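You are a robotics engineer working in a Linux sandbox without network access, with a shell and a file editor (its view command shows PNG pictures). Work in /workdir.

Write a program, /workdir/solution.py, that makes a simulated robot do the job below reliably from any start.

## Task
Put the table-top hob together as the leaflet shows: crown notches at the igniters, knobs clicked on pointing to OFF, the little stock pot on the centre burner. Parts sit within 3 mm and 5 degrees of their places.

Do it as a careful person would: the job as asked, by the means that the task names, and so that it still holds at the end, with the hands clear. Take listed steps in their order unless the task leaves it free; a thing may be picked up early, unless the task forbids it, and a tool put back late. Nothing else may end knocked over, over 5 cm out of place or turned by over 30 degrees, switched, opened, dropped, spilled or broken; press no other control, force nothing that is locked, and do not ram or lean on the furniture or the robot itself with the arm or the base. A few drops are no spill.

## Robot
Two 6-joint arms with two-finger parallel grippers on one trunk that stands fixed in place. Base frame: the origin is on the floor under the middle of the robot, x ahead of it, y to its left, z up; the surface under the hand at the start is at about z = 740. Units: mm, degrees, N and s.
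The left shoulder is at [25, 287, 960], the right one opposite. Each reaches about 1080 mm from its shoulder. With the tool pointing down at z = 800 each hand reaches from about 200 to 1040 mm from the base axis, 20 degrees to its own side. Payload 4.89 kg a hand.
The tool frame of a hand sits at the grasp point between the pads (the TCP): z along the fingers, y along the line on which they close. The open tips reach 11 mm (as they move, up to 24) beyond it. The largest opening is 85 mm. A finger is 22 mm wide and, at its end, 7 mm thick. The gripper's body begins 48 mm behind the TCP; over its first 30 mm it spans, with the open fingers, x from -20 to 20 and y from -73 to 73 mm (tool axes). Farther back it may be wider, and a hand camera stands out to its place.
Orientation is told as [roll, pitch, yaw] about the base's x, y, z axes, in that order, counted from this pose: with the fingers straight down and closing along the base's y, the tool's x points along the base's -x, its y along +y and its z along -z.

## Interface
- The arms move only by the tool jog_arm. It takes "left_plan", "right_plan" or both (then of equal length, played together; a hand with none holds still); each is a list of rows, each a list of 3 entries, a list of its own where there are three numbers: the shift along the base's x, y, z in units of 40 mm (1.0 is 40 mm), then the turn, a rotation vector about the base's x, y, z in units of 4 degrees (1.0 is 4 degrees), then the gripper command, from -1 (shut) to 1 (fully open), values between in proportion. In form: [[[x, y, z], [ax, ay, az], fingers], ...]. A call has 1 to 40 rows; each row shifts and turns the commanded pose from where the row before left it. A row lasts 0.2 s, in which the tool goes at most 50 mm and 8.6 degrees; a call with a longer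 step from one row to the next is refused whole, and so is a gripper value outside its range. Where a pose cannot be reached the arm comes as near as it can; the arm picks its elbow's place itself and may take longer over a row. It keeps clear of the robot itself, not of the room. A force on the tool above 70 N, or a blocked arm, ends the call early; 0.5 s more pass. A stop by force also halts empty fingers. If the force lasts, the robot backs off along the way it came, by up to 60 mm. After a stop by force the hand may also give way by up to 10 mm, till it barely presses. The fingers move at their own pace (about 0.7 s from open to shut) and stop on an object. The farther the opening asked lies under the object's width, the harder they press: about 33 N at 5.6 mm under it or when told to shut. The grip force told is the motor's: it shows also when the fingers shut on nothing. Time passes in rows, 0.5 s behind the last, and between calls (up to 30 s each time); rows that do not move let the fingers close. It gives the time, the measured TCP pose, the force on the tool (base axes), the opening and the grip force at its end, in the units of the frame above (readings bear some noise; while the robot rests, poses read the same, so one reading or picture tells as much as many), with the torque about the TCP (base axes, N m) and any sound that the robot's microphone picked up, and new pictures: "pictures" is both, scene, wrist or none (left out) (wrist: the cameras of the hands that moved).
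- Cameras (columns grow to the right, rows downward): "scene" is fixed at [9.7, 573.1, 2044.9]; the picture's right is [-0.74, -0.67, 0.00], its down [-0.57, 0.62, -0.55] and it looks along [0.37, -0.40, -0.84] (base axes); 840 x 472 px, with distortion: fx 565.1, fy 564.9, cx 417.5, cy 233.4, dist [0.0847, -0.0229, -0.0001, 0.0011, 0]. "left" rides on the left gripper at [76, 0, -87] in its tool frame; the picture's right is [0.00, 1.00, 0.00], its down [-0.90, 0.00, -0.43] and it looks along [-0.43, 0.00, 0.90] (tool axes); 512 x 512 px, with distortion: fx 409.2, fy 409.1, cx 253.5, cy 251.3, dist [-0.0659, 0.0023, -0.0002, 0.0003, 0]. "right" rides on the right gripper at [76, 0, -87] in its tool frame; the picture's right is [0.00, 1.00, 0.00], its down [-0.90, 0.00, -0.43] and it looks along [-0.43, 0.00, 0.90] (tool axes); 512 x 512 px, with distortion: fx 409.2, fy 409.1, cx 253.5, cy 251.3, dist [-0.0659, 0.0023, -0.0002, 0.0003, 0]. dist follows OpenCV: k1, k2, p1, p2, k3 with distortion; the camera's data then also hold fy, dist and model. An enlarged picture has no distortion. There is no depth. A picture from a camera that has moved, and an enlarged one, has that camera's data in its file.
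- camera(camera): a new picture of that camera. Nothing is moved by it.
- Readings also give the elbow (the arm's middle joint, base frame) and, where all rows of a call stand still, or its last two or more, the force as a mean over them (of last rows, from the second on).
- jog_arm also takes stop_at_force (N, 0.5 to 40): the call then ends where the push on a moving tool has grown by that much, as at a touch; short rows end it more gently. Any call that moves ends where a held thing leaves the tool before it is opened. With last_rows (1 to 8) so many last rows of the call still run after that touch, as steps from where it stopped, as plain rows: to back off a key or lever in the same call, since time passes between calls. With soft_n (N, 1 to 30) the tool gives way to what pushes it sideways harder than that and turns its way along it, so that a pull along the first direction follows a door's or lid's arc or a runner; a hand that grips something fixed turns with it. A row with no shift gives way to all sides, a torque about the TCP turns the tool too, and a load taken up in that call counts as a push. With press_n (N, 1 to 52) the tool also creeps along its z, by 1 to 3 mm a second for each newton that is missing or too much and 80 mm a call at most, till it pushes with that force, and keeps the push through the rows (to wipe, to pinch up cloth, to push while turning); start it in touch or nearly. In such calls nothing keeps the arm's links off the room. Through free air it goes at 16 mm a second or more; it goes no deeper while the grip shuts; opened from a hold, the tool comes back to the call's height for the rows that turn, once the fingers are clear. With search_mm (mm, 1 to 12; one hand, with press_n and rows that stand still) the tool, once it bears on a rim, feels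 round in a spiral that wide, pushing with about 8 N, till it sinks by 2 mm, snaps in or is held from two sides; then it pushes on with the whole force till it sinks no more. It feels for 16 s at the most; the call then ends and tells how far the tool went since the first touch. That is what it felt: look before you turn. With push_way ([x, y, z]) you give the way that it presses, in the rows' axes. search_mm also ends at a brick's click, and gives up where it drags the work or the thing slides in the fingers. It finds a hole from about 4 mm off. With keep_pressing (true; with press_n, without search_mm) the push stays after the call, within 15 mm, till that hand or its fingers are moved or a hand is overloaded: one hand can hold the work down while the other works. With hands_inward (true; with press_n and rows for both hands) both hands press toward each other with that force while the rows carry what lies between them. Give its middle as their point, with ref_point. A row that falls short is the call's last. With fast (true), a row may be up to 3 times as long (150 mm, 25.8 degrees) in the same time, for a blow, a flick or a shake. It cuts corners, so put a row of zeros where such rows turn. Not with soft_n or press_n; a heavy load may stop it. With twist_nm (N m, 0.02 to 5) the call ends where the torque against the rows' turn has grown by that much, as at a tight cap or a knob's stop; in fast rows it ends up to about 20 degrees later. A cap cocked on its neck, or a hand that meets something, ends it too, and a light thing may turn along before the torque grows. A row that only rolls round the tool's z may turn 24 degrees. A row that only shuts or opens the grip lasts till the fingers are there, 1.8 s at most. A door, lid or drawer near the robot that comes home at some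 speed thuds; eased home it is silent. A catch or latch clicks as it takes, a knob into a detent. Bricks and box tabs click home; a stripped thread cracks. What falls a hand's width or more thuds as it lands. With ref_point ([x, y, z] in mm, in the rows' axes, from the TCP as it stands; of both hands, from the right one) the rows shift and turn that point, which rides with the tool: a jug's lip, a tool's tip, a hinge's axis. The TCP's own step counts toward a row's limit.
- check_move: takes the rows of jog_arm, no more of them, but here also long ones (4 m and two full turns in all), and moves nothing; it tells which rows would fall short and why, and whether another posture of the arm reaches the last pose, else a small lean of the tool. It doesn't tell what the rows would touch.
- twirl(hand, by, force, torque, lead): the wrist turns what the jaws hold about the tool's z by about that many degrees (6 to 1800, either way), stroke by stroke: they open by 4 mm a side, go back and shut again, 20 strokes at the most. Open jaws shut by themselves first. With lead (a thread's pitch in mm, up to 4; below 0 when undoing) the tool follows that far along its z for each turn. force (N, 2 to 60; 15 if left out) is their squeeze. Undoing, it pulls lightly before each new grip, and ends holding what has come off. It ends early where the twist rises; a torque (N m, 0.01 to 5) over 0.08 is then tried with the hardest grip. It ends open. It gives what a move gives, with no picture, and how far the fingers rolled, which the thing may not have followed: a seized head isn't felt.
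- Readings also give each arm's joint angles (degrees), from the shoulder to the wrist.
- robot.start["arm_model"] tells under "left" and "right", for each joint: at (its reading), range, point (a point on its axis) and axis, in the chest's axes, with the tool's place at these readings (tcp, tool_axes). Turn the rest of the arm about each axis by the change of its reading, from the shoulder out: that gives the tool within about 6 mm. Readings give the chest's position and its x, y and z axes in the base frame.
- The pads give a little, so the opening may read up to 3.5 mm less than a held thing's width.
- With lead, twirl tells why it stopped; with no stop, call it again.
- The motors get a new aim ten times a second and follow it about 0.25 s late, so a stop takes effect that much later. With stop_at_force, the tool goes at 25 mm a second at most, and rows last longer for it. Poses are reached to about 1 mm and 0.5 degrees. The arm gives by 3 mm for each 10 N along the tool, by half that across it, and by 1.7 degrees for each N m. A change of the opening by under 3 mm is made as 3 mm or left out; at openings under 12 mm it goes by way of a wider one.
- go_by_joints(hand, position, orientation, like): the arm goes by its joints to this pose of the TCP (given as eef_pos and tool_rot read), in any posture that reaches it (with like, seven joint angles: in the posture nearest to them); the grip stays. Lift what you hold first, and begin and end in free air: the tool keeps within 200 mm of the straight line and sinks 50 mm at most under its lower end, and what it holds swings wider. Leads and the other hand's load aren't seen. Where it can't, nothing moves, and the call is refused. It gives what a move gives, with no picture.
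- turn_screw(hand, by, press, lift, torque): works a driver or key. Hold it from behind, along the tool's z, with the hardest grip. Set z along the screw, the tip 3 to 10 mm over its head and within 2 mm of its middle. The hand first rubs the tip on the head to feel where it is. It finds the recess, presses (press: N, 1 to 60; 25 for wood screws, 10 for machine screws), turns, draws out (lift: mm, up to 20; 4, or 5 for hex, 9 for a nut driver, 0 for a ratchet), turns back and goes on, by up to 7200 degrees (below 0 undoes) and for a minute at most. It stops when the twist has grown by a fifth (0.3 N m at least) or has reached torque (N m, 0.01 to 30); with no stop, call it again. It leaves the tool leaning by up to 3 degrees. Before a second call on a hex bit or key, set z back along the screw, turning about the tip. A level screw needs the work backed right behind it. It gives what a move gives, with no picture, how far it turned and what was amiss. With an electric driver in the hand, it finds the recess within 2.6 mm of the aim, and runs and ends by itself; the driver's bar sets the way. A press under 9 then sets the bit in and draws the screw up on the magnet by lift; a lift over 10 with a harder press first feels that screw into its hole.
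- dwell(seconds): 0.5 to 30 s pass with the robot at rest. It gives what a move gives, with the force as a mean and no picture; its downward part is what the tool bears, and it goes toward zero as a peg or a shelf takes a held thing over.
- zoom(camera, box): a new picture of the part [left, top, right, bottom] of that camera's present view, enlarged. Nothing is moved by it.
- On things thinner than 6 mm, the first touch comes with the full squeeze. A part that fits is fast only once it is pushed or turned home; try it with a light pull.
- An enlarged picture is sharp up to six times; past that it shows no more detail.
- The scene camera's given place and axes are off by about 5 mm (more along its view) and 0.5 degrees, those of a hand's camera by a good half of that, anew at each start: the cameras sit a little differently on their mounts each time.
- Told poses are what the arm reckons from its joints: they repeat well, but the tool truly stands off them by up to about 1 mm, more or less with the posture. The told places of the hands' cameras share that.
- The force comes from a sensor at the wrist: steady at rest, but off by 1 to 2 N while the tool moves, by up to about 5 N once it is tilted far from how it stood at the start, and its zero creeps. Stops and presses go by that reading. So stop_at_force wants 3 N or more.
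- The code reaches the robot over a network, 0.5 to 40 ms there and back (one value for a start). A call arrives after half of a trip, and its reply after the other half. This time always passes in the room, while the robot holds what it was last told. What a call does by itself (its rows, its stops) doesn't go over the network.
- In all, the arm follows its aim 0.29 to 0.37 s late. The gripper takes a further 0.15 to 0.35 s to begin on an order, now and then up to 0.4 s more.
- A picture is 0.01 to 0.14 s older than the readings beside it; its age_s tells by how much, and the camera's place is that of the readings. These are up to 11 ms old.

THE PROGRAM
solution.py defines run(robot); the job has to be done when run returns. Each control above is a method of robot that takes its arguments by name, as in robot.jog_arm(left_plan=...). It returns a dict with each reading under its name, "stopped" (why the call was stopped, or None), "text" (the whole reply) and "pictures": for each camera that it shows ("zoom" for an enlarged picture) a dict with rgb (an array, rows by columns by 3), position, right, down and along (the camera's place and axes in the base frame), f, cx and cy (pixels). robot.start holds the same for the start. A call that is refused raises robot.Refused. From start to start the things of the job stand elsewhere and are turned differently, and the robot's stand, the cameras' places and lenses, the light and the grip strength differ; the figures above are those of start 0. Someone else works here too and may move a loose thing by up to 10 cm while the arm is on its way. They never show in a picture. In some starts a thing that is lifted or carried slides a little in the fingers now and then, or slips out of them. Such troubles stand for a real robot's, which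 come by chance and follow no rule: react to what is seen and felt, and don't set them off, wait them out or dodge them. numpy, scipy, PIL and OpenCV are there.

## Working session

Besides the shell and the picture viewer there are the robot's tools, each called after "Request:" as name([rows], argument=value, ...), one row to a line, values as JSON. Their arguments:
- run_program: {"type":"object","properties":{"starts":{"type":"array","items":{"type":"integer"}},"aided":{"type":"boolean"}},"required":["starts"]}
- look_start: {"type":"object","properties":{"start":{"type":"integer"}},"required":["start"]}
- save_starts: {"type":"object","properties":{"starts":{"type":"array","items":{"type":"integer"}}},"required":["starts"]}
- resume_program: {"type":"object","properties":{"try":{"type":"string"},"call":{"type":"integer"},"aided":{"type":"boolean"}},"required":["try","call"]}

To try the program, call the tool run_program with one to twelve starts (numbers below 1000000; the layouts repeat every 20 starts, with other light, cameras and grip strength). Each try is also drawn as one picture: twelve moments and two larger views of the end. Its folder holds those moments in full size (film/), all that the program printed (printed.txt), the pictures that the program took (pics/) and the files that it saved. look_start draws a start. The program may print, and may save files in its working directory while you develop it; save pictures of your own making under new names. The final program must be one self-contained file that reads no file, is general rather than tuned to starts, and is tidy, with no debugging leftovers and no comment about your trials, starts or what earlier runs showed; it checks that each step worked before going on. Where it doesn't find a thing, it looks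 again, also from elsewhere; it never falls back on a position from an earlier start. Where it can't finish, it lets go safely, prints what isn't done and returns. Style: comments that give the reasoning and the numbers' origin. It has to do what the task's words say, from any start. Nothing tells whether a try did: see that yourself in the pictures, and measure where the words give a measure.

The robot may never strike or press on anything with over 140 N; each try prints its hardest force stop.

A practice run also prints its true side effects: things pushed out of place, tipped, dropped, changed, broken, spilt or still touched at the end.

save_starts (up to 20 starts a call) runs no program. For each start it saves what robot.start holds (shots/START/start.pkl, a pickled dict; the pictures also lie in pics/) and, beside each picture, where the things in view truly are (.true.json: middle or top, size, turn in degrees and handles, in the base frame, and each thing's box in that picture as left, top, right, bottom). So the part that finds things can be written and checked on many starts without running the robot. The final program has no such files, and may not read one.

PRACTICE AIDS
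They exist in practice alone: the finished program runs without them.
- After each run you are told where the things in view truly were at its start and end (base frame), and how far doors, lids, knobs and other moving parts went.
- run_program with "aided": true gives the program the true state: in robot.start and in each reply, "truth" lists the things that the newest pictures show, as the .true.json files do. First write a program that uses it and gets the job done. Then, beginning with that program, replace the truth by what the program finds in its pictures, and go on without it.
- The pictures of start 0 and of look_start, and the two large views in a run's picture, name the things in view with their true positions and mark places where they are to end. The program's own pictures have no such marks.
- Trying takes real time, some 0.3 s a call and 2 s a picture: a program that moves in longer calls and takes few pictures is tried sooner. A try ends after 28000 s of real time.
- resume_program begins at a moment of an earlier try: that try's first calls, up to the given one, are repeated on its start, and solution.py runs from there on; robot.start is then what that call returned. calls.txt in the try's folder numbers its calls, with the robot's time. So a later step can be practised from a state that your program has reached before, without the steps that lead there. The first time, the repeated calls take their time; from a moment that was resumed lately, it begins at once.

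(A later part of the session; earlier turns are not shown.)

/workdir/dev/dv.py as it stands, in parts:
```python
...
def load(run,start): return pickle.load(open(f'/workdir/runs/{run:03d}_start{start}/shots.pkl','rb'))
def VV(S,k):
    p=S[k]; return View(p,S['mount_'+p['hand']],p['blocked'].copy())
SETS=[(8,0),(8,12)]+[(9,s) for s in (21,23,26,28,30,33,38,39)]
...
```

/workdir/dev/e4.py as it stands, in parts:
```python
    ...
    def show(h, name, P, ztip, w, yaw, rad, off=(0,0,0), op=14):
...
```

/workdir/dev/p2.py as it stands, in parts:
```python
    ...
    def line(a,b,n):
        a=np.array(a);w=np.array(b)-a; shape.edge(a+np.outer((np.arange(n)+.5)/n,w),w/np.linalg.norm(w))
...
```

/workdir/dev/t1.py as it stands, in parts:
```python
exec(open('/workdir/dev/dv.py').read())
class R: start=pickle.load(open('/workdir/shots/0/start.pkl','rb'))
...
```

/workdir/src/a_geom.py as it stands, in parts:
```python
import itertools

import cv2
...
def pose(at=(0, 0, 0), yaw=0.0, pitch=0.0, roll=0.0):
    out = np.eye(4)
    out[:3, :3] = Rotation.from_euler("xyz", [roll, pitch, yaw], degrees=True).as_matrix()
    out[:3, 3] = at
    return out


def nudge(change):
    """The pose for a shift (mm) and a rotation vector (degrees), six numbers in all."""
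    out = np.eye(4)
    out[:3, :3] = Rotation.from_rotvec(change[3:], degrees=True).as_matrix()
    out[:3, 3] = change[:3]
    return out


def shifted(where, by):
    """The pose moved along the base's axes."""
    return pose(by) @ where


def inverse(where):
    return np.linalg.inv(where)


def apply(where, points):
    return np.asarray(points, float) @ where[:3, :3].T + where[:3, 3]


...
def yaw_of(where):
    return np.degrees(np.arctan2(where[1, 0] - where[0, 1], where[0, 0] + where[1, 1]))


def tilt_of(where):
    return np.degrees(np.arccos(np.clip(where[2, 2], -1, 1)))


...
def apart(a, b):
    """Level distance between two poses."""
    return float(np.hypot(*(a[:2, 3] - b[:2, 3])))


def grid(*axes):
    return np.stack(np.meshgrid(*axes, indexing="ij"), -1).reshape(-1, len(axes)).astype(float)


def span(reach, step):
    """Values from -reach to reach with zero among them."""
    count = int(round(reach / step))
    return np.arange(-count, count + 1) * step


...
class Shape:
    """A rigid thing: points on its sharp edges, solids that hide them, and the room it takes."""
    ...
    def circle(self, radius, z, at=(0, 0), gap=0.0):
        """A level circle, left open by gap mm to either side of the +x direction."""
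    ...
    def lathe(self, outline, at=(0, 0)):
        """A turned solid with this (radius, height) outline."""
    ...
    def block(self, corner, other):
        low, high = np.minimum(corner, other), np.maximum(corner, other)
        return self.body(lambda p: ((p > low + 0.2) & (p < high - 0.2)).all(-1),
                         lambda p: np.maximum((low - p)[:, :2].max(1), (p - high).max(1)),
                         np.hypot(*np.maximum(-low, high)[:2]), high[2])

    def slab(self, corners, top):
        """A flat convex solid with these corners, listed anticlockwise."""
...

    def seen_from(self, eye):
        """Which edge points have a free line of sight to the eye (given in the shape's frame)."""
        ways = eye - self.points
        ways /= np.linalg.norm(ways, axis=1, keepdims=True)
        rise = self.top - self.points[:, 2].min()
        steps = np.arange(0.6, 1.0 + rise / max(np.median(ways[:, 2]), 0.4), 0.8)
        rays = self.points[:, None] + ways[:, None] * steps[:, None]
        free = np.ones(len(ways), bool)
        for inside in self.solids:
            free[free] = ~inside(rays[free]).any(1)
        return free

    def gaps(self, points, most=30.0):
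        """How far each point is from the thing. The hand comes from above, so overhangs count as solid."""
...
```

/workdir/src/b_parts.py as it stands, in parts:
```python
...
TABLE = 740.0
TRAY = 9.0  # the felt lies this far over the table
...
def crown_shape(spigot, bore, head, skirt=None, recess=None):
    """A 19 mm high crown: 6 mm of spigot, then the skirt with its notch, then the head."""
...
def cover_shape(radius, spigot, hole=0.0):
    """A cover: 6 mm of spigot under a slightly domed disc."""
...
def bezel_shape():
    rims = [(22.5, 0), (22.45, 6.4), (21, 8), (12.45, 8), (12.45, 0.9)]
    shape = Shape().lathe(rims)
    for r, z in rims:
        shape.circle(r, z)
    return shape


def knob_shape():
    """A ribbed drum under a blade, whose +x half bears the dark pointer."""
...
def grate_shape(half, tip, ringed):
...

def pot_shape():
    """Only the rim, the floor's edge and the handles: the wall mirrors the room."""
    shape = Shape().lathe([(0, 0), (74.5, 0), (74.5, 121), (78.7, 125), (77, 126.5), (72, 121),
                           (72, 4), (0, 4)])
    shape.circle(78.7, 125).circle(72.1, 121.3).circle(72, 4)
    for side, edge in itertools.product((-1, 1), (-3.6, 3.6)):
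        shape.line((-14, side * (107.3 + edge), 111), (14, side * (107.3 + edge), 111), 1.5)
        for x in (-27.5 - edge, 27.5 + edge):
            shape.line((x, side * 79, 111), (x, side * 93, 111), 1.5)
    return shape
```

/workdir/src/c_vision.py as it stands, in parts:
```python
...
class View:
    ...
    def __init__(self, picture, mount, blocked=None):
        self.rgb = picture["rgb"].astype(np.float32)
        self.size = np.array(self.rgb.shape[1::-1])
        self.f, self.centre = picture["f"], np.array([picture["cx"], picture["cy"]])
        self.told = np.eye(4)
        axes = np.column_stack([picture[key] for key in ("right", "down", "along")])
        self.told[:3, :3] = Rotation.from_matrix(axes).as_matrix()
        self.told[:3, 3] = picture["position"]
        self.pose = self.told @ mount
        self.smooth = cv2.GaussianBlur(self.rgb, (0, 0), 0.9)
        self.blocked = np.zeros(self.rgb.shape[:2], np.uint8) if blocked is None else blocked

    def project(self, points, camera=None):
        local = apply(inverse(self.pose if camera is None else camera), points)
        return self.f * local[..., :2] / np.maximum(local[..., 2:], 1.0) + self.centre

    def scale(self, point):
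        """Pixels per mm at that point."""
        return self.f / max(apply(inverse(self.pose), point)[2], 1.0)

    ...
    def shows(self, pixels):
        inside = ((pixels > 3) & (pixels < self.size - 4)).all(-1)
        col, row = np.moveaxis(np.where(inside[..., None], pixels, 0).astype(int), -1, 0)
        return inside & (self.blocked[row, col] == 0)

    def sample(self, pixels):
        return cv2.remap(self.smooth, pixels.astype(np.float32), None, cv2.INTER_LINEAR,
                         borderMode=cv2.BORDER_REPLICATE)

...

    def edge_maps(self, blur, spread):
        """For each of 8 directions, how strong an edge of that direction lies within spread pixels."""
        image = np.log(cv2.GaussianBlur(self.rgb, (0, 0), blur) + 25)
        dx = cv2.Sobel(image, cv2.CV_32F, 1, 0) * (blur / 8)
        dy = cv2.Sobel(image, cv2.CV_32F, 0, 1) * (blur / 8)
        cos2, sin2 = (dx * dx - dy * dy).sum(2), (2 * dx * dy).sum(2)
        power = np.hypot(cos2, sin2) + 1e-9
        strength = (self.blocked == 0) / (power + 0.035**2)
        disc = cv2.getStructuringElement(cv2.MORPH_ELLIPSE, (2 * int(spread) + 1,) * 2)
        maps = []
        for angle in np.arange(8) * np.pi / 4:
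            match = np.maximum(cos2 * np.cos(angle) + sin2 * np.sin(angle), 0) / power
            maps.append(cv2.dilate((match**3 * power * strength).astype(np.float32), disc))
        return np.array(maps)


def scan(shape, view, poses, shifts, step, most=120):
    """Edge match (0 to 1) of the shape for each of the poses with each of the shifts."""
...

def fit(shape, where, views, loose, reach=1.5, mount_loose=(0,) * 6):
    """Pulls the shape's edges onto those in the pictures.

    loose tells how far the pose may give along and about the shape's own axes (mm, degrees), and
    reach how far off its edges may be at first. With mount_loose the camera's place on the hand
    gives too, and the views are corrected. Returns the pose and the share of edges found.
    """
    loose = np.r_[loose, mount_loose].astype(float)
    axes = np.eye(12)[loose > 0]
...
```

View /workdir/pics/m.png

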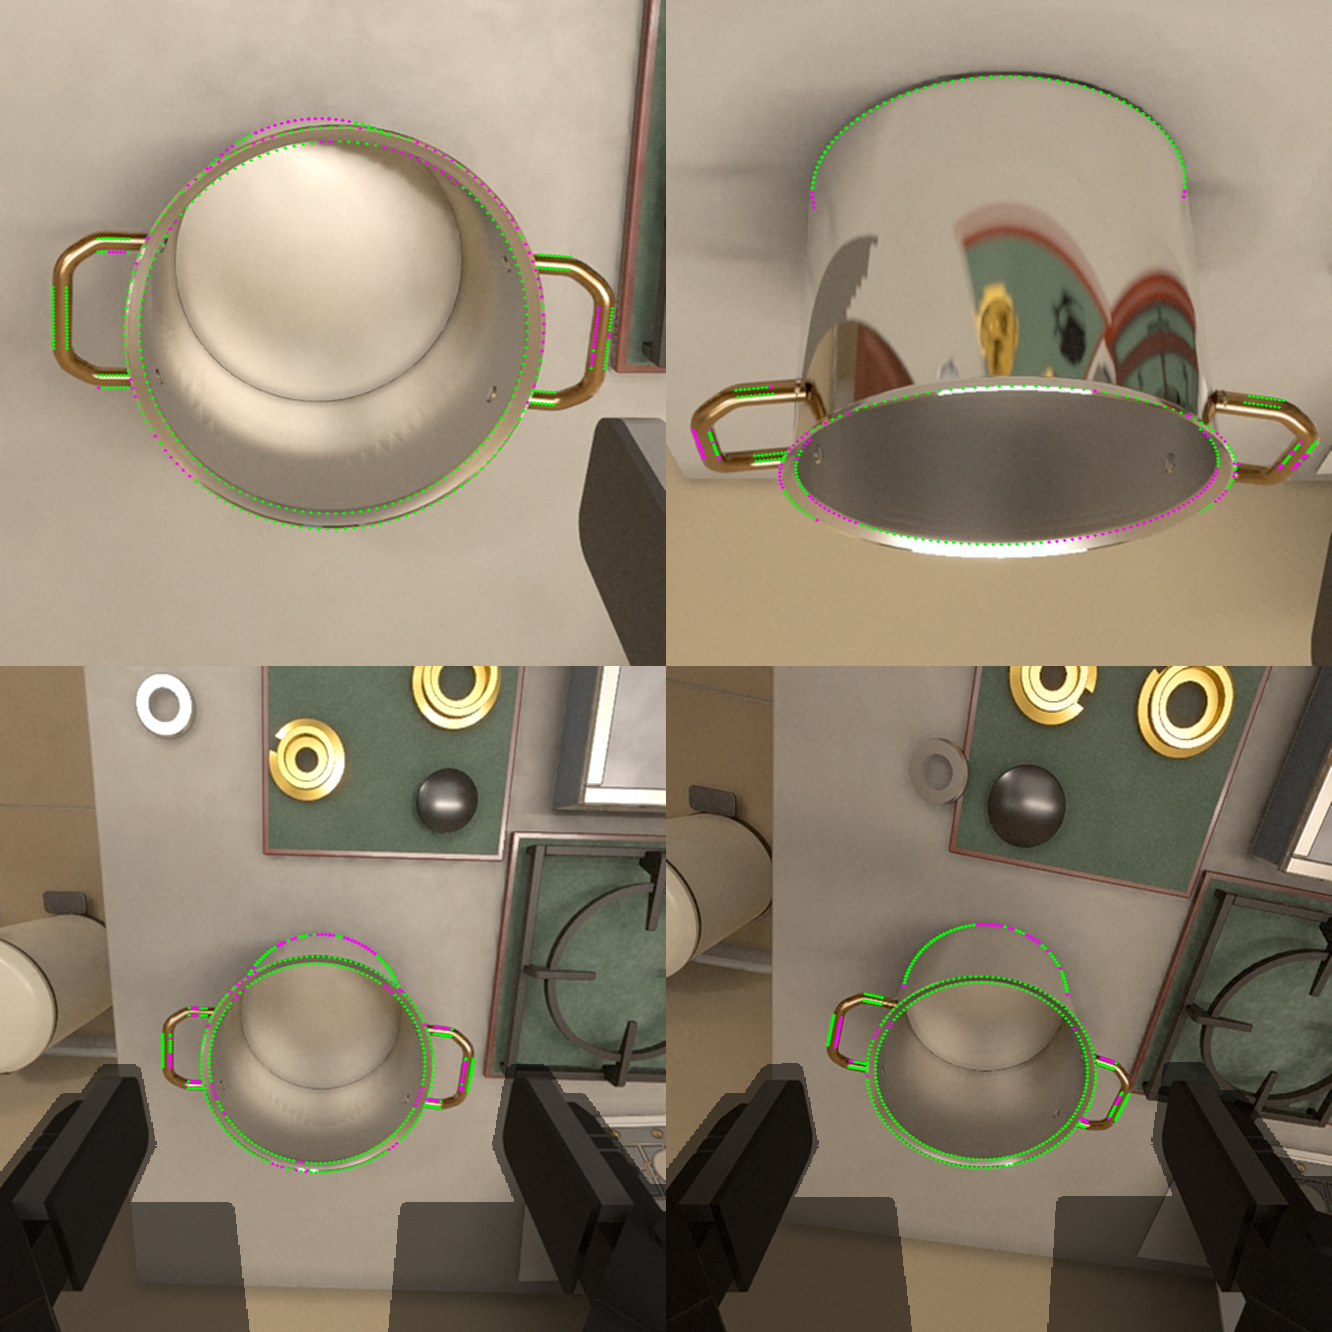

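```bash
cd /workdir && python - <<'E'
s=open('src/b_parts.py').read()
a=s.index('def pot_shape')
s=s[:a]+'''def pot_shape():
    """Edges only at the rim, the floor and the handles: the wall mirrors the room."""
    rims = [(74.8, 3.4), (78.7, 124.8), (73.4, 121.9), (72, 4)]
    shape = Shape().lathe([(0, 0), (72, 0), (74.7, 3.4), (74.7, 120), (78.6, 124.8), (77, 126),
                           (73.4, 121.9), (73.4, 4), (0, 2)])
    for r, z in rims:
        shape.circle(r, z)
    for side in (-1, 1):
        shape.block((-16, side * 103, 108), (16, side * 109, 114))
        for x in (-28, 28):
            shape.block((x - 3, side * 72, 101), (x + 3, side * 98, 107))
        for edge in (-3.4, 3.4):
            shape.line((-13, side * 106 + edge, 111), (13, side * 106 + edge, 111), 1.5)
            for x in (-28, 28):
                shape.line((x + edge, side * 80, 103), (x + edge, side * 93, 104.5), 1.5)
    return shape


class Kind:
    """A sort of part: its shape, the turn after which it looks the same (0 for any), and its colour
    with a circle (radius, height) on which that shows from above."""

    def __init__(self, name, shape, period, colour=None, skin=None):
        self.name, self.shape, self.period, self.colour = name, shape, period, colour
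        self.skin = Shape().circle(*skin).points if skin else None
        self.large = shape.radius > 80


BIG_CROWN = Kind("big crown", crown_shape(39, 34, 49, 56), 360, "brass", (42, 19))
INNER_CROWN = Kind("inner crown", crown_shape(8, 4.5, 16.5, recess=11), 0, "brass", (14, 19))
MEDIUM_CROWN = Kind("medium crown", crown_shape(18, 14.5, 26.9, 32.5, 21), 360, "brass", (24.5, 19))
SMALL_CROWN = Kind("small crown", crown_shape(13, 9.5, 21.9, 29, 16), 360, "brass", (19.5, 19))
RING_COVER = Kind("ring cover", cover_shape(51, 33, 30), 0, "black", (42, 11))
INNER_COVER = Kind("inner cover", cover_shape(19, 10), 0, "black", (14, 11))
MEDIUM_COVER = Kind("medium cover", cover_shape(29, 20), 0, "black", (24, 11))
SMALL_COVER = Kind("small cover", cover_shape(24, 15), 0, "black", (19, 11))
CENTRE_GRATE = Kind("centre grate", grate_shape(89, 37.4, True), 180)
SIDE_GRATE = Kind("side grate", grate_shape(70, 34.3, False), 180)
BEZEL = Kind("bezel", bezel_shape(), 0, "steel", (17, 8))
KNOB = Kind("knob", knob_shape(), 360, "brass", (12, 20))
POT = Kind("pot", pot_shape(), 180)
'''
open('src/b_parts.py','w').write(s)
E
cat >> dev/dv.py <<'E'
import re
TRUTH={}
for l in open('/workdir/all_truth.txt'):
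    if l.startswith('=='): _s=int(l.split()[1]); TRUTH[_s]=[]; continue
    m=re.match(r'\s+(.*?) \[(.*?)\] \[(.*?)\] (\S+)(.*)',l)
    n=m[1].replace('burner ','').replace('knob bezel','bezel').replace('little stock ','').replace('ringed ','').replace('brass control ','')
    c=np.array(eval(m[2]),float); c[2]-=eval(m[3])[2]/2
    TRUTH[_s].append((n,c,float(m[4])+90))
KINDS=[v for v in list(globals().values()) if isinstance(v,Kind)]
E
cat > dev/d1.py <<'E'
exec(open('/workdir/dev/dv.py').read())
# colour statistics at the true places
for r,s in SETS:
    S=load(r,s); out=[]
    for side in ('left','right'):
        v=VV(S,'cal_'+side+'1'); H=S['hob_'+side]
        w=np.median(v.sample(v.project(apply(H,grid(span(60,10),[-70,70],[0])))[None])[0],0)
        v=VV(S,side+'0'); t=np.median(v.sample(v.project(apply(H,grid(span(100,10),[520 if side=='left' else -590],[-63])))[None])[0],0)
        out.append(f'{side} plate {w.round()} table {t.round()}')
        for n,c,y in TRUTH[s%20]:
            k=[k for k in KINDS if k.name==n and k.colour]
            if not k: continue
            px=v.project(apply(pose(c),k[0].skin))
            if v.shows(px).all():
                m=np.median(v.sample(px[None])[0],0); out.append(f'{k[0].colour[:2]}:{m[0]:.0f},{m[1]/m[0]:.2f},{m[2]/m[0]:.2f}')
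    print(s,*out)
E
python dev/d1.py
```

```text
0 left plate [115. 100.  88.] table [122. 105.  88.] br:226,0.99,0.65 bl:30,0.79,0.56 br:127,0.67,0.22 bl:27,0.76,0.50 right plate [137. 122. 110.] table [135. 119.  99.] br:167,0.72,0.25 bl:32,0.82,0.60 br:235,0.91,0.48 bl:34,0.83,0.61 st:243,1.03,1.03 st:141,0.89,0.78 st:88,0.87,0.75
12 left plate [112. 100.  88.] table [122. 108.  88.] br:247,0.97,0.58 bl:28,0.82,0.59 br:115,0.68,0.20 bl:26,0.81,0.54 right plate [106.  93.  81.] table [120. 104.  85.] br:217,0.73,0.27 bl:28,0.80,0.56 br:233,0.80,0.32 bl:27,0.77,0.51 st:254,1.00,1.00 st:255,1.00,1.00 st:102,0.81,0.60
21 left plate [132. 117. 102.] table [134. 118.  97.] br:242,0.99,0.64 bl:31,0.81,0.58 br:136,0.69,0.22 bl:26,0.77,0.48 right plate [125. 110.  98.] table [114. 100.  83.] br:174,0.73,0.25 bl:30,0.82,0.57 br:225,0.94,0.56 st:233,1.00,1.02 st:232,1.00,1.02 st:207,0.96,0.91
23 left plate [120. 104.  90.] table [141. 122.  99.] br:255,1.00,0.48 bl:36,0.80,0.57 br:144,0.67,0.22 bl:34,0.76,0.48 right plate [104.  95.  84.] table [102.  93.  78.] br:191,0.77,0.29 bl:23,0.83,0.57 br:211,0.88,0.43 st:198,0.99,0.95 st:116,0.89,0.74 st:200,0.99,0.96
26 left plate [149. 134. 121.] table [181. 163. 140.] br:254,1.00,0.94 bl:47,0.82,0.63 br:181,0.69,0.24 bl:43,0.82,0.60 right plate [140. 127. 117.] table [157. 140. 121.] br:247,0.88,0.39 bl:39,0.82,0.63 br:249,0.97,0.58 bl:37,0.82,0.61 st:254,1.00,1.00 st:255,1.00,1.00 st:251,0.96,0.93
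28 left plate [134. 121. 111.] table [159. 142. 124.] br:242,1.02,0.82 bl:38,0.83,0.65 br:160,0.70,0.26 bl:37,0.81,0.63 right plate [142. 128. 119.] table [150. 135. 116.] br:239,0.84,0.39 bl:37,0.85,0.65 br:246,0.98,0.62 bl:35,0.84,0.66 st:254,1.00,1.00 st:168,0.90,0.80 st:254,1.00,1.00
30 left plate [112.  94.  83.] table [109.  91.  75.] br:253,0.84,0.40 bl:28,0.74,0.50 br:120,0.64,0.19 bl:26,0.70,0.43 right plate [116. 102.  91.] table [135. 119. 101.] br:224,0.81,0.31 bl:32,0.81,0.57 br:242,0.91,0.42 bl:31,0.81,0.61 st:254,1.00,1.00 st:253,1.00,1.00 st:210,0.92,0.87
33 left plate [139. 124. 107.] table [153. 137. 112.] br:255,1.00,0.68 bl:36,0.81,0.58 br:148,0.71,0.26 bl:40,0.81,0.56 right plate [150. 135. 117.] table [140. 125. 101.] br:137,0.70,0.22 bl:30,0.83,0.64 br:247,0.97,0.66 bl:34,0.84,0.60 st:255,1.00,1.00 st:255,1.00,1.00 st:255,1.00,1.00
38 left plate [139. 125. 111.] table [151. 134. 112.] br:254,1.00,0.89 bl:41,0.84,0.62 br:162,0.70,0.26 bl:36,0.78,0.53 right plate [159. 142. 126.] table [172. 153. 128.] br:249,0.91,0.48 bl:41,0.82,0.57 br:249,0.94,0.53 bl:40,0.81,0.60 st:255,1.00,1.00 st:192,0.88,0.74 st:254,1.00,1.00
39 left plate [138. 132. 124.] table [157. 150. 132.] br:251,1.01,0.74 bl:35,0.90,0.71 br:146,0.74,0.27 right plate [133. 115. 102.] table [152. 131. 109.] br:243,0.81,0.34 bl:32,0.77,0.56 br:242,0.94,0.53 bl:37,0.79,0.58 st:255,1.00,1.00 st:184,0.86,0.73 st:255,1.00,1.00
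```

```bash
cd /workdir && cat > src/e_find.py <<'E'


# ---------------------------------------------------------------- finding the parts


def coloured(rgb, colour):
    """Which pixels could be of that colour. Brass and steel are white where they mirror a lamp."""
    red, green, blue = np.moveaxis(rgb, -1, 0)
    if colour == "felt":
        return (green > 1.08 * red) & (green > 1.15 * blue) & (green > 25)
    warm = red > 0.93 * green
    if colour == "black":
        return warm & (red < 75)
    if colour == "brass":
        return warm & (red > 40) & ((blue < 0.42 * red) | (red > 200))
    return warm & (red > 55) & (blue > 0.52 * red)


def colour_share(kind, view, where, shifts=np.zeros((1, 3))):
    """For each shift, the share of the part's top that has the right colour."""
    if kind.colour is None:
        return np.ones(len(shifts))
    pixels = view.project(apply(where, kind.skin[::4]) + shifts[:, None])
    col, row = np.moveaxis(np.clip(pixels + 0.5, 0, view.size - 1).astype(int), -1, 0)
    shown = view.shows(pixels)
    right = coloured(view.smooth, kind.colour)[row, col] & shown
    return (right.sum(1) + 0.5) / (shown.sum(1) + 0.5)


def leanings(most):
    """Upright, and leaning every way in steps of some 10 degrees."""
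    return [nudge(np.r_[0, 0, 0, pose(yaw=way)[:3, 0] * tilt]) for tilt in np.arange(0, most + 1, 10)
            for way in np.linspace(0, 360, 1 + int(0.55 * tilt), endpoint=False)]


def candidates(kind, view, places, step, count):
    """The best few of these places for an upright part, roughly posed."""
    places = places[view.shows(view.project(places))]
    if not len(places):
        return []
    middle = places.mean(0)
    turn = {KNOB: 30}.get(kind, 4 if kind.large else 360)
    poses = [pose(middle, yaw) for yaw in np.arange(0, 180, turn)]
    shares = colour_share(kind, view, poses[0], places - middle)
    places, shares = places[shares > 0.4], shares[shares > 0.4]
    scores = scan(kind.shape, view, poses, places - middle, step, 70) * shares
    best, found = scores.max(0), []
    while len(found) < count and best.max(initial=0) > 0.25:
        index = best.argmax()
        found.append(shifted(poses[scores[:, index].argmax()], places[index] - middle))
        best[np.hypot(*(places - places[index])[:, :2].T) < 0.6 * kind.shape.radius] = 0
    return found


def refine(kind, rough, views, slack):
    """The pose of a part that is within slack mm of rough, however it is turned or leans."""
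    middle = pose((0, 0, kind.shape.top / 2))
    centre = (rough @ middle)[:3, 3]
    step = max(slack / 3, 1.0 / views[0].scale(centre))
    shifts = grid(span(slack, step), span(slack, step), span(slack, 1.5 * step))
    if kind.large:
        poses = [pose(centre, yaw_of(rough) + yaw) for yaw in span(4, 1)]
    else:
        yaws = np.arange(0, 180, 12) if kind is KNOB else [yaw_of(rough)]
        poses = [pose(centre) @ lean @ pose(yaw=yaw) for lean in leanings(30) for yaw in yaws]
    poses = [where @ inverse(middle) for where in poses]
    scores = sum(scan(kind.shape, view, poses, shifts, step, 70) for view in views)
    tries = []
    for index in np.argsort(-scores.max(1))[:4]:
        where = shifted(poses[index], shifts[scores[index].argmax()])
        give = 2 if kind.large else 6
        loose = (step, step, step, give, give, give if kind.period else 0)
        tries.append(fit(kind.shape, where, views, loose, max(step, 1.5)))
    return max(tries, key=lambda tried: tried[1])


def felt_patches(view):
    """The trays, as far as this picture shows them; their 4 mm rims are taken in."""
    mask = (coloured(view.smooth, "felt") & (view.blocked == 0)).astype(np.uint8)
    mask = cv2.morphologyEx(mask, cv2.MORPH_OPEN, np.ones((5, 5), np.uint8))
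    patches = []
    for contour in cv2.findContours(mask, cv2.RETR_EXTERNAL, cv2.CHAIN_APPROX_SIMPLE)[0]:
        if cv2.contourArea(contour) > 3000:
            corners = view.on_level(contour[:, 0], TABLE + TRAY)[:, None, :2] + grid((-4, 4), (-4, 4))
            hull = cv2.convexHull(corners.reshape(-1, 2).astype(np.float32))
            patches.append(Shape().slab(cv2.approxPolyDP(hull, 1.0, True)[:, 0], TABLE + TRAY + 1.5))
    return patches
E
python - <<'E'
s=open('/workdir/src/c_vision.py').read()
s=s.replace('''    def scale(self, point):''','''    def on_level(self, pixels, z):
        """The points at height z that these pixels show."""
        rays = np.c_[(pixels - self.centre) / self.f, np.ones(len(pixels))] @ self.pose[:3, :3].T
        return self.pose[:3, 3] + rays * (z - self.pose[2, 3]) / np.minimum(rays[:, 2:], -0.1)

    def scale(self, point):''')
open('/workdir/src/c_vision.py','w').write(s)
E
cat > dev/d2.py <<'E'
exec(open('/workdir/dev/dv.py').read())
import time
names=sys.argv[1].split(',')
for r,s in SETS[int(sys.argv[2]):int(sys.argv[3])]:
    S=load(r,s); H=S['hob_right']
    for key in names:
        v=VV(S,key); t0=time.process_time()
        P=apply(H,grid(np.arange(-230,420,2.5),np.arange(-640,660,2.5),[-63])); 
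        L=apply(inverse(H),P); P=P[~((np.abs(L[:,1])<255)&(L[:,0]<115))]
        for p in felt_patches(v): P[p.gaps(P)<0,2]=P[0,2]+9
        out=[]
        for k in KINDS:
            if k.large: continue
            for w in candidates(k,v,P,2.5,5 if k in (BEZEL,KNOB) else 2):
                t1=time.process_time()
                w,sup=refine(k,w,[v],4); c=colour_share(k,v,w)[0]
                d=min([apart(w,pose(c_)) for n,c_,y in TRUTH[s%20] if n==k.name]+[99])
                out.append((sup*c,f'{k.name}({sup:.2f},{c:.2f},t{tilt_of(w):.0f},d{d:.0f}'+(f',{apply(inverse(H),w[:3,3]).round()}' if k is KNOB or d>5 else '')+')'))
        print(s,key,f'{time.process_time()-t0:.1f}s',*[o[1] for o in sorted(out,reverse=True) if o[0]>.4])
E
python dev/d2.py right0 0 3
```

```text
0 right0 14.7s bezel(0.98,1.00,t14,d5) medium cover(0.98,0.88,t26,d4) small cover(0.94,0.90,t35,d2) medium crown(0.83,1.00,t1,d0) small crown(0.83,1.00,t2,d2) knob(0.78,0.92,t8,d99,[-194. -442.  -64.]) inner crown(0.69,1.00,t19,d99,[  75. -450.  -55.]) bezel(0.68,1.00,t14,d4) small crown(0.66,1.00,t14,d99,[  28. -329.  -62.]) bezel(0.65,1.00,t12,d3) knob(0.82,0.76,t5,d99,[-122. -307.  -55.]) small cover(0.62,0.90,t27,d99,[ -90. -555.  -57.]) knob(0.72,0.76,t7,d99,[-139. -383.  -56.]) medium crown(0.59,0.92,t19,d99,[  80. -443.  -64.]) knob(0.64,0.76,t11,d99,[  84. -447.  -55.]) knob(0.60,0.76,t20,d99,[  88. -451.  -56.]) inner crown(0.44,1.00,t32,d99,[ -58. -307.  -49.]) inner cover(0.58,0.72,t22,d99,[ -93. -548.  -60.]) bezel(0.56,0.71,t32,d57,[-120. -303.  -50.])
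12 right0 14.1s bezel(0.99,1.00,t7,d2) bezel(0.90,1.00,t17,d6,[-159. -570.  -74.]) small crown(0.90,1.00,t5,d1) medium crown(0.86,1.00,t1,d1) medium cover(0.91,0.88,t37,d4) small cover(0.97,0.74,t18,d3) inner crown(0.68,1.00,t21,d99,[  17. -432.  -56.]) medium cover(0.76,0.89,t26,d99,[ 150. -240.  -65.]) knob(0.66,1.00,t13,d99,[  22. -431.  -51.]) small crown(0.69,0.95,t35,d90,[  33. -337.  -57.]) knob(0.66,1.00,t30,d99,[-179. -290.  -64.]) knob(0.64,1.00,t18,d99,[  31. -425.  -59.]) knob(0.68,0.92,t7,d99,[-114. -448.  -57.]) knob(0.62,1.00,t25,d99,[-180. -386.  -64.]) medium crown(0.66,0.92,t15,d92,[  27. -425.  -67.]) inner cover(0.63,0.93,t18,d99,[ -41. -544.  -59.]) bezel(0.59,1.00,t5,d2) small cover(0.65,0.79,t29,d99,[  97. -419.  -48.])
21 right0 16.8s bezel(0.99,1.00,t11,d5,[-181. -451.  -68.]) bezel(0.98,1.00,t8,d1) bezel(0.93,1.00,t19,d5) small crown(0.88,1.00,t7,d2) medium crown(0.85,1.00,t1,d1) small cover(0.94,0.90,t37,d2) medium cover(0.97,0.81,t7,d1) knob(0.81,0.92,t4,d99,[ -73. -550.  -63.]) inner crown(0.70,1.00,t26,d99,[  18. -474.  -64.]) small cover(0.88,0.78,t20,d99,[ 145. -552.  -56.]) knob(0.68,1.00,t16,d99,[-192. -313.  -63.]) knob(0.67,1.00,t15,d99,[  31. -482.  -66.]) knob(0.66,1.00,t20,d99,[  27. -480.  -50.]) small crown(0.64,1.00,t1,d99,[  22. -337.  -54.]) medium crown(0.67,0.88,t14,d99,[  26. -481.  -70.]) knob(0.75,0.76,t8,d99,[-125. -347.  -54.]) inner cover(0.66,0.79,t41,d99,[ 123. -548.  -65.]) inner crown(0.44,1.00,t13,d99,[ -67. -387.  -46.]) bezel(0.79,0.54,t17,d91,[  24. -332.  -58.]) ring cover(0.47,0.90,t4,d99,[ 253. -179.  -61.])
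```

```bash
cd /workdir && python - <<'E'
s=open('/workdir/src/c_vision.py').read()
s=s.replace('''np.uint8) if blocked is None else blocked
''','''np.uint8) if blocked is None else blocked
        self.maps = {}
''')
a=s.index('    def edge_maps'); b=s.index('def fit(')
s=s[:a]+'''    def edge_maps(self, spread):
        """For each of 8 directions, how strong an edge of that direction lies within spread pixels."""
        if spread not in self.maps:
            blur = max(0.9, 0.45 * spread)
            image = np.log(cv2.GaussianBlur(self.rgb, (0, 0), blur) + 25)
            dx = cv2.Sobel(image, cv2.CV_32F, 1, 0) * (blur / 8)
            dy = cv2.Sobel(image, cv2.CV_32F, 0, 1) * (blur / 8)
            cos2, sin2 = (dx * dx - dy * dy).sum(2), (2 * dx * dy).sum(2)
            power = np.hypot(cos2, sin2) + 1e-9
            strength = power / (power + 0.035**2)
            disc = cv2.getStructuringElement(cv2.MORPH_ELLIPSE, (2 * spread + 1,) * 2)
            maps = []
            for angle in np.arange(8) * np.pi / 4:
                match = np.maximum(cos2 * np.cos(angle) + sin2 * np.sin(angle), 0) / power
                maps.append(cv2.dilate(np.round(250 * match**3 * strength).astype(np.uint8), disc))
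            self.maps[spread] = np.array(maps)
        return self.maps[spread]


def scan(shape, view, poses, shifts, step, most=70):
    """Edge match (0 to 1) of the shape for each of the poses with each of the shifts."""
    maps = view.edge_maps(int(0.55 * step * view.scale(poses[0][:3, 3])))
    free = np.pad(view.blocked[1:-1, 1:-1] == 0, 1).ravel()
    to_camera = inverse(view.pose)
    moves = (to_camera[:3, :3] @ shifts.T).astype(np.float32)
    some = shape.thinned(2 * most)
    scores = np.zeros((len(poses), len(shifts)), np.float32)
    for score, where in zip(scores, poses):
        seen = some.seen_from(apply(inverse(where), view.pose[:3, 3]))
        points = apply(where, some.points[seen])
        way = view.project(points + some.tangents[seen] @ where[:3, :3].T) - view.project(points)
        bins = np.round(np.arctan2(-way[:, 0], way[:, 1]) * 8 / np.pi).astype(int) % 8
        x, y, depth = apply(to_camera, points).T.astype(np.float32)[..., None] + moves[:, None]
        scale = np.float32(view.f) / depth
        col = np.clip(x * scale + np.float32(view.centre[0] + 0.5), 0, view.size[0] - 1).astype(np.int32)
        row = np.clip(y * scale + np.float32(view.centre[1] + 0.5), 0, view.size[1] - 1).astype(np.int32)
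        index = row * np.int32(view.size[0]) + col
        shown = free[index]
        total = (maps.ravel()[index + bins[:, None] * free.size] * shown).sum(0) / 250
        # What is out of sight doesn't count against a place, as long as half of the shape shows.
        score[:] = total / np.maximum(shown.sum(0), max(0.5 * len(points), 1))
    return scores


'''+s[b:]
open('/workdir/src/c_vision.py','w').write(s)
s=open('/workdir/src/a_geom.py').read()
s=s.replace("import itertools\n","import copy\nimport itertools\n")
s=s.replace('''    def seen_from(self''','''    def thinned(self, most):
        """The same shape with fewer edge points."""
        keep = np.linspace(0, len(self.points) - 1, min(most, len(self.points))).astype(int)
        other = copy.copy(self)
        other.points, other.tangents = self.points[keep], self.tangents[keep]
        return other

    def seen_from(self''')
open('/workdir/src/a_geom.py','w').write(s)
s=open('/workdir/src/e_find.py').read()
s=s.replace(", step, 70)",", step)")
a=s.index('def refine');b=s.index('def felt_patches')
s=s[:a]+'''def refine(kind, rough, views, slack):
    """The pose of a part that is within slack mm of rough, however it is turned or leans."""
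    middle = pose((0, 0, kind.shape.top / 2))
    centre = (rough @ middle)[:3, 3]
    step = max(slack / 3, 1.0 / views[0].scale(centre))
    shifts = grid(span(slack, step), span(slack, step), span(slack, 1.5 * step))
    if kind.large:
        leans, yaws = [np.eye(4)], yaw_of(rough) + span(4, 1)
    else:
        leans, yaws = leanings(30), np.arange(0, 180, 15) if kind is KNOB else [yaw_of(rough)]
    poses = [pose(centre) @ lean @ pose(yaw=yaw) @ inverse(middle) for lean in leans for yaw in yaws]
    scores = sum(scan(kind.shape, view, poses, shifts, step) for view in views)
    best = scores.max(1)
    tries = []
    for index in {best[:len(yaws)].argmax(), *np.argsort(-best)[:2]}:
        where = shifted(poses[index], shifts[scores[index].argmax()])
        give = 2 if kind.large else 4
        loose = (step, step, step, give, give, give if kind.period else 0)
        tries.append(fit(kind.shape, where, views, loose, max(step, 1.5)))
    # Most parts lie flat, so a lean has to show in the edges.
    return max(tries, key=lambda tried: tried[1] - 0.002 * tilt_of(tried[0]))


'''+s[b:]
open('/workdir/src/e_find.py','w').write(s)
E
cat > dev/d2.py <<'E'
exec(open('/workdir/dev/dv.py').read())
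import time
mode=sys.argv[1]
for r,s in SETS[int(sys.argv[2]):int(sys.argv[3])]:
    S=load(r,s); H=S['hob_right']
    if 'right0b' not in S: continue
    v=VV(S,'right0'); t0=time.process_time()
    Q=[[VV(S,f'right0{b}q{q}') for q in range(4)] for b in ('','b')]; vb=VV(S,'right0b')
    P=apply(H,grid(np.arange(-230,200,2.5),np.arange(-640,-250,2.5),[-63])); 
    for p in felt_patches(v): P[p.gaps(P)<0,2]=P[0,2]+9
    out=[]
    for k in KINDS:
        if k.large: continue
        for w in candidates(k,v,P,2.5,6 if k in (BEZEL,KNOB) else 2):
            vs=[v,vb] if mode=='w' else [min(q,key=lambda u:np.abs(u.project(w[:3,3])-256).max()) for q in Q]
            w,sup=refine(k,w,vs,5); c=min(colour_share(k,u,w)[0] for u in vs)
            d=min([np.linalg.norm(w[:3,3]-c_) for n,c_,y in TRUTH[s%20] if n==k.name]+[99])
            out.append((sup*c,w,f'{k.name}({sup:.2f},{c:.2f},t{tilt_of(w):.0f},d{d:.0f}'+(f',{apply(inverse(H),w[:3,3]).round()}' if k is KNOB or d>5 else '')+')'))
    keep=[];txt=[]
    for o in sorted(out,key=lambda o:-o[0]):
        if o[0]<.3: break
        if all(apart(o[1],w)>25 for w in keep): keep.append(o[1]); txt.append(o[2])
        elif o[0]>.6: txt.append('~'+o[2].split('(')[0]+f'{o[0]:.2f}')
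    print(s,f'{time.process_time()-t0:.1f}s',*txt)
E
(OMP_NUM_THREADS=1 python dev/d2.py w 2 7 > /tmp/w.txt & OMP_NUM_THREADS=1 python dev/d2.py q 2 7 > /tmp/q.txt; wait); cat /tmp/w.txt; echo; cat /tmp/q.txt
```

```text
21 6.2s medium crown(0.86,1.00,t1,d1) bezel(0.86,1.00,t0,d1) small crown(0.84,1.00,t2,d1) bezel(0.79,1.00,t1,d1) bezel(0.79,1.00,t3,d2) small cover(0.86,0.85,t16,d5) knob(0.78,0.84,t3,d99,[ -72. -551.  -64.]) ~inner crown0.65 medium cover(0.85,0.76,t6,d2) knob(0.64,1.00,t15,d99,[-194. -311.  -69.]) knob(0.72,0.76,t2,d99,[-127. -348.  -54.])
23 5.5s small crown(0.88,1.00,t1,d0) medium crown(0.86,1.00,t1,d0) medium cover(0.92,0.91,t4,d2) bezel(0.84,1.00,t1,d1) bezel(0.79,1.00,t2,d1) bezel(0.77,1.00,t2,d1) small cover(0.87,0.85,t14,d5) knob(0.72,1.00,t4,d99,[-198. -313.  -65.]) ~inner crown0.62 ~small crown0.60 inner cover(0.82,0.72,t10,d99,[-195. -437.  -62.]) knob(0.74,0.68,t2,d99,[ -61. -370.  -54.])
26 5.3s small crown(0.88,1.00,t2,d2) bezel(0.86,1.00,t1,d1) bezel(0.85,1.00,t3,d1) medium crown(0.85,1.00,t1,d1) bezel(0.79,1.00,t2,d2) knob(0.70,1.00,t24,d99,[-186. -297.  -60.]) medium cover(0.84,0.80,t13,d4) ~inner crown0.66 ~small crown0.63 ~knob0.61 small cover(0.88,0.69,t15,d4) knob(0.64,0.92,t5,d99,[-120. -468.  -54.]) knob(0.69,0.84,t1,d99,[-141. -381.  -55.])
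28 5.3s small crown(0.90,1.00,t1,d1) medium crown(0.86,1.00,t1,d2) bezel(0.81,1.00,t2,d2) bezel(0.72,1.00,t6,d2) bezel(0.72,1.00,t2,d1) ~inner crown0.66 ~small crown0.65 knob(0.76,0.84,t1,d99,[ -76. -475.  -54.]) knob(0.75,0.84,t2,d99,[-122. -320.  -54.]) medium cover(0.83,0.71,t12,d4) small cover(0.83,0.69,t14,d5) knob(0.67,0.84,t23,d99,[-184. -377.  -56.])
30 5.6s small crown(0.88,1.00,t2,d2) medium crown(0.85,1.00,t1,d2) bezel(0.84,1.00,t1,d2) bezel(0.81,1.00,t2,d2) bezel(0.78,1.00,t2,d3) knob(0.79,0.92,t5,d99,[-132. -430.  -55.]) knob(0.72,1.00,t3,d99,[-201. -316.  -64.]) medium cover(0.96,0.76,t3,d2) ~knob0.70 small cover(0.88,0.74,t15,d4) ~inner crown0.64 ~small crown0.62 knob(0.71,0.84,t4,d99,[-134. -362.  -56.])

21 6.4s small crown(0.84,1.00,t1,d2) bezel(0.83,1.00,t3,d2) medium crown(0.80,1.00,t1,d1) knob(0.72,1.00,t1,d99,[ -73. -551.  -63.]) bezel(0.67,1.00,t1,d1) bezel(0.66,1.00,t1,d1) knob(0.64,1.00,t5,d99,[-127. -347.  -54.]) knob(0.61,1.00,t20,d99,[-190. -314.  -58.]) small cover(0.71,0.79,t1,d1) medium cover(0.69,0.80,t2,d2)
23 5.9s small crown(0.85,1.00,t1,d1) medium crown(0.80,1.00,t1,d1) bezel(0.76,1.00,t2,d1) medium cover(0.81,0.92,t2,d1) bezel(0.71,1.00,t2,d1) knob(0.70,1.00,t2,d99,[-198. -312.  -64.]) bezel(0.70,1.00,t1,d1) small cover(0.73,0.79,t1,d1) knob(0.69,0.76,t1,d99,[ -61. -368.  -55.]) knob(0.54,0.84,t19,d99,[-192. -439.  -59.])
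26 5.5s small crown(0.84,1.00,t0,d2) medium crown(0.76,1.00,t0,d2) bezel(0.72,1.00,t3,d1) bezel(0.72,1.00,t1,d1) bezel(0.68,1.00,t1,d1) knob(0.63,1.00,t24,d99,[-186. -297.  -60.]) knob(0.63,1.00,t1,d99,[-141. -380.  -55.]) knob(0.63,0.92,t3,d99,[-122. -468.  -55.]) medium cover(0.76,0.76,t1,d2) small cover(0.76,0.74,t0,d2)
28 5.7s small crown(0.85,1.00,t1,d2) medium crown(0.80,1.00,t1,d1) bezel(0.73,1.00,t2,d2) bezel(0.70,1.00,t1,d1) bezel(0.69,1.00,t1,d0) knob(0.71,0.92,t23,d99,[-184. -376.  -56.]) knob(0.77,0.84,t1,d99,[ -76. -475.  -54.]) knob(0.67,0.76,t4,d99,[-122. -318.  -54.]) small cover(0.71,0.69,t1,d1) medium cover(0.69,0.71,t1,d1)
30 5.8s small crown(0.85,1.00,t0,d2) medium crown(0.79,1.00,t0,d2) medium cover(0.92,0.80,t2,d2) bezel(0.73,1.00,t1,d2) knob(0.78,0.92,t3,d99,[-133. -429.  -56.]) bezel(0.70,1.00,t1,d2) bezel(0.67,1.00,t1,d1) knob(0.64,0.92,t3,d99,[-201. -315.  -66.]) small cover(0.71,0.74,t0,d1) knob(0.58,0.76,t7,d99,[-134. -363.  -55.])
```

```bash
cd /workdir && cat > dev/lf.py <<'E'
exec(open('/workdir/dev/dv.py').read())
pts={'top+y':{0:(190,133),6:(159,153),7:(232,141),8:(484,8),10:(148,128),11:(527,69)},
     'top-y':{0:(309,45),6:(269,78),7:(339,71),8:(612,95),10:(271,43),11:(622,130)},
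     'bot+y':{6:(240,259),7:(287,233),10:(237,244)},
     'bot-y':{6:(333,170),7:(378,157),8:(546,198),11:(551,241)}}
for n,d in pts.items():
    A=np.zeros((3,3));b=np.zeros(3);L=[]
    for s,px in d.items():
        p=pickle.load(open(f'shots/{s}/start.pkl','rb'))['pictures']['scene']; j=json.load(open(f'shots/{s}/pics/000_scene.json'))
        K=np.array([[p['f'],0,p['cx']],[0,p['f'],p['cy']],[0,0,1]]); u=cv2.undistortPoints(np.array([[px]],float),K,np.array(j['dist']))[0,0]
        r=np.array(p['right'])*u[0]+np.array(p['down'])*u[1]+p['along']; r/=np.linalg.norm(r)
        o=np.array(p['position'])-[TRUTH[s][0][1][0]+32.5,TRUTH[s][0][1][1],0]
        Pm=np.eye(3)-np.outer(r,r); A+=Pm;b+=Pm@o;L.append((Pm,o))
    x=np.linalg.solve(A,b); print(n,x.round(),[round(np.linalg.norm(Pm@(x-o))) for Pm,o in L])
E
python dev/lf.py
```

```text
top+y [530. 209. 997.] [26, 12, 21, 35, 28, 26]
top-y [ 533. -213. 1002.] [8, 7, 17, 40, 19, 30]
bot+y [314. 296. 849.] [13, 22, 9]
bot-y [ 392. -218.  730.] [14, 38, 33, 31]
```

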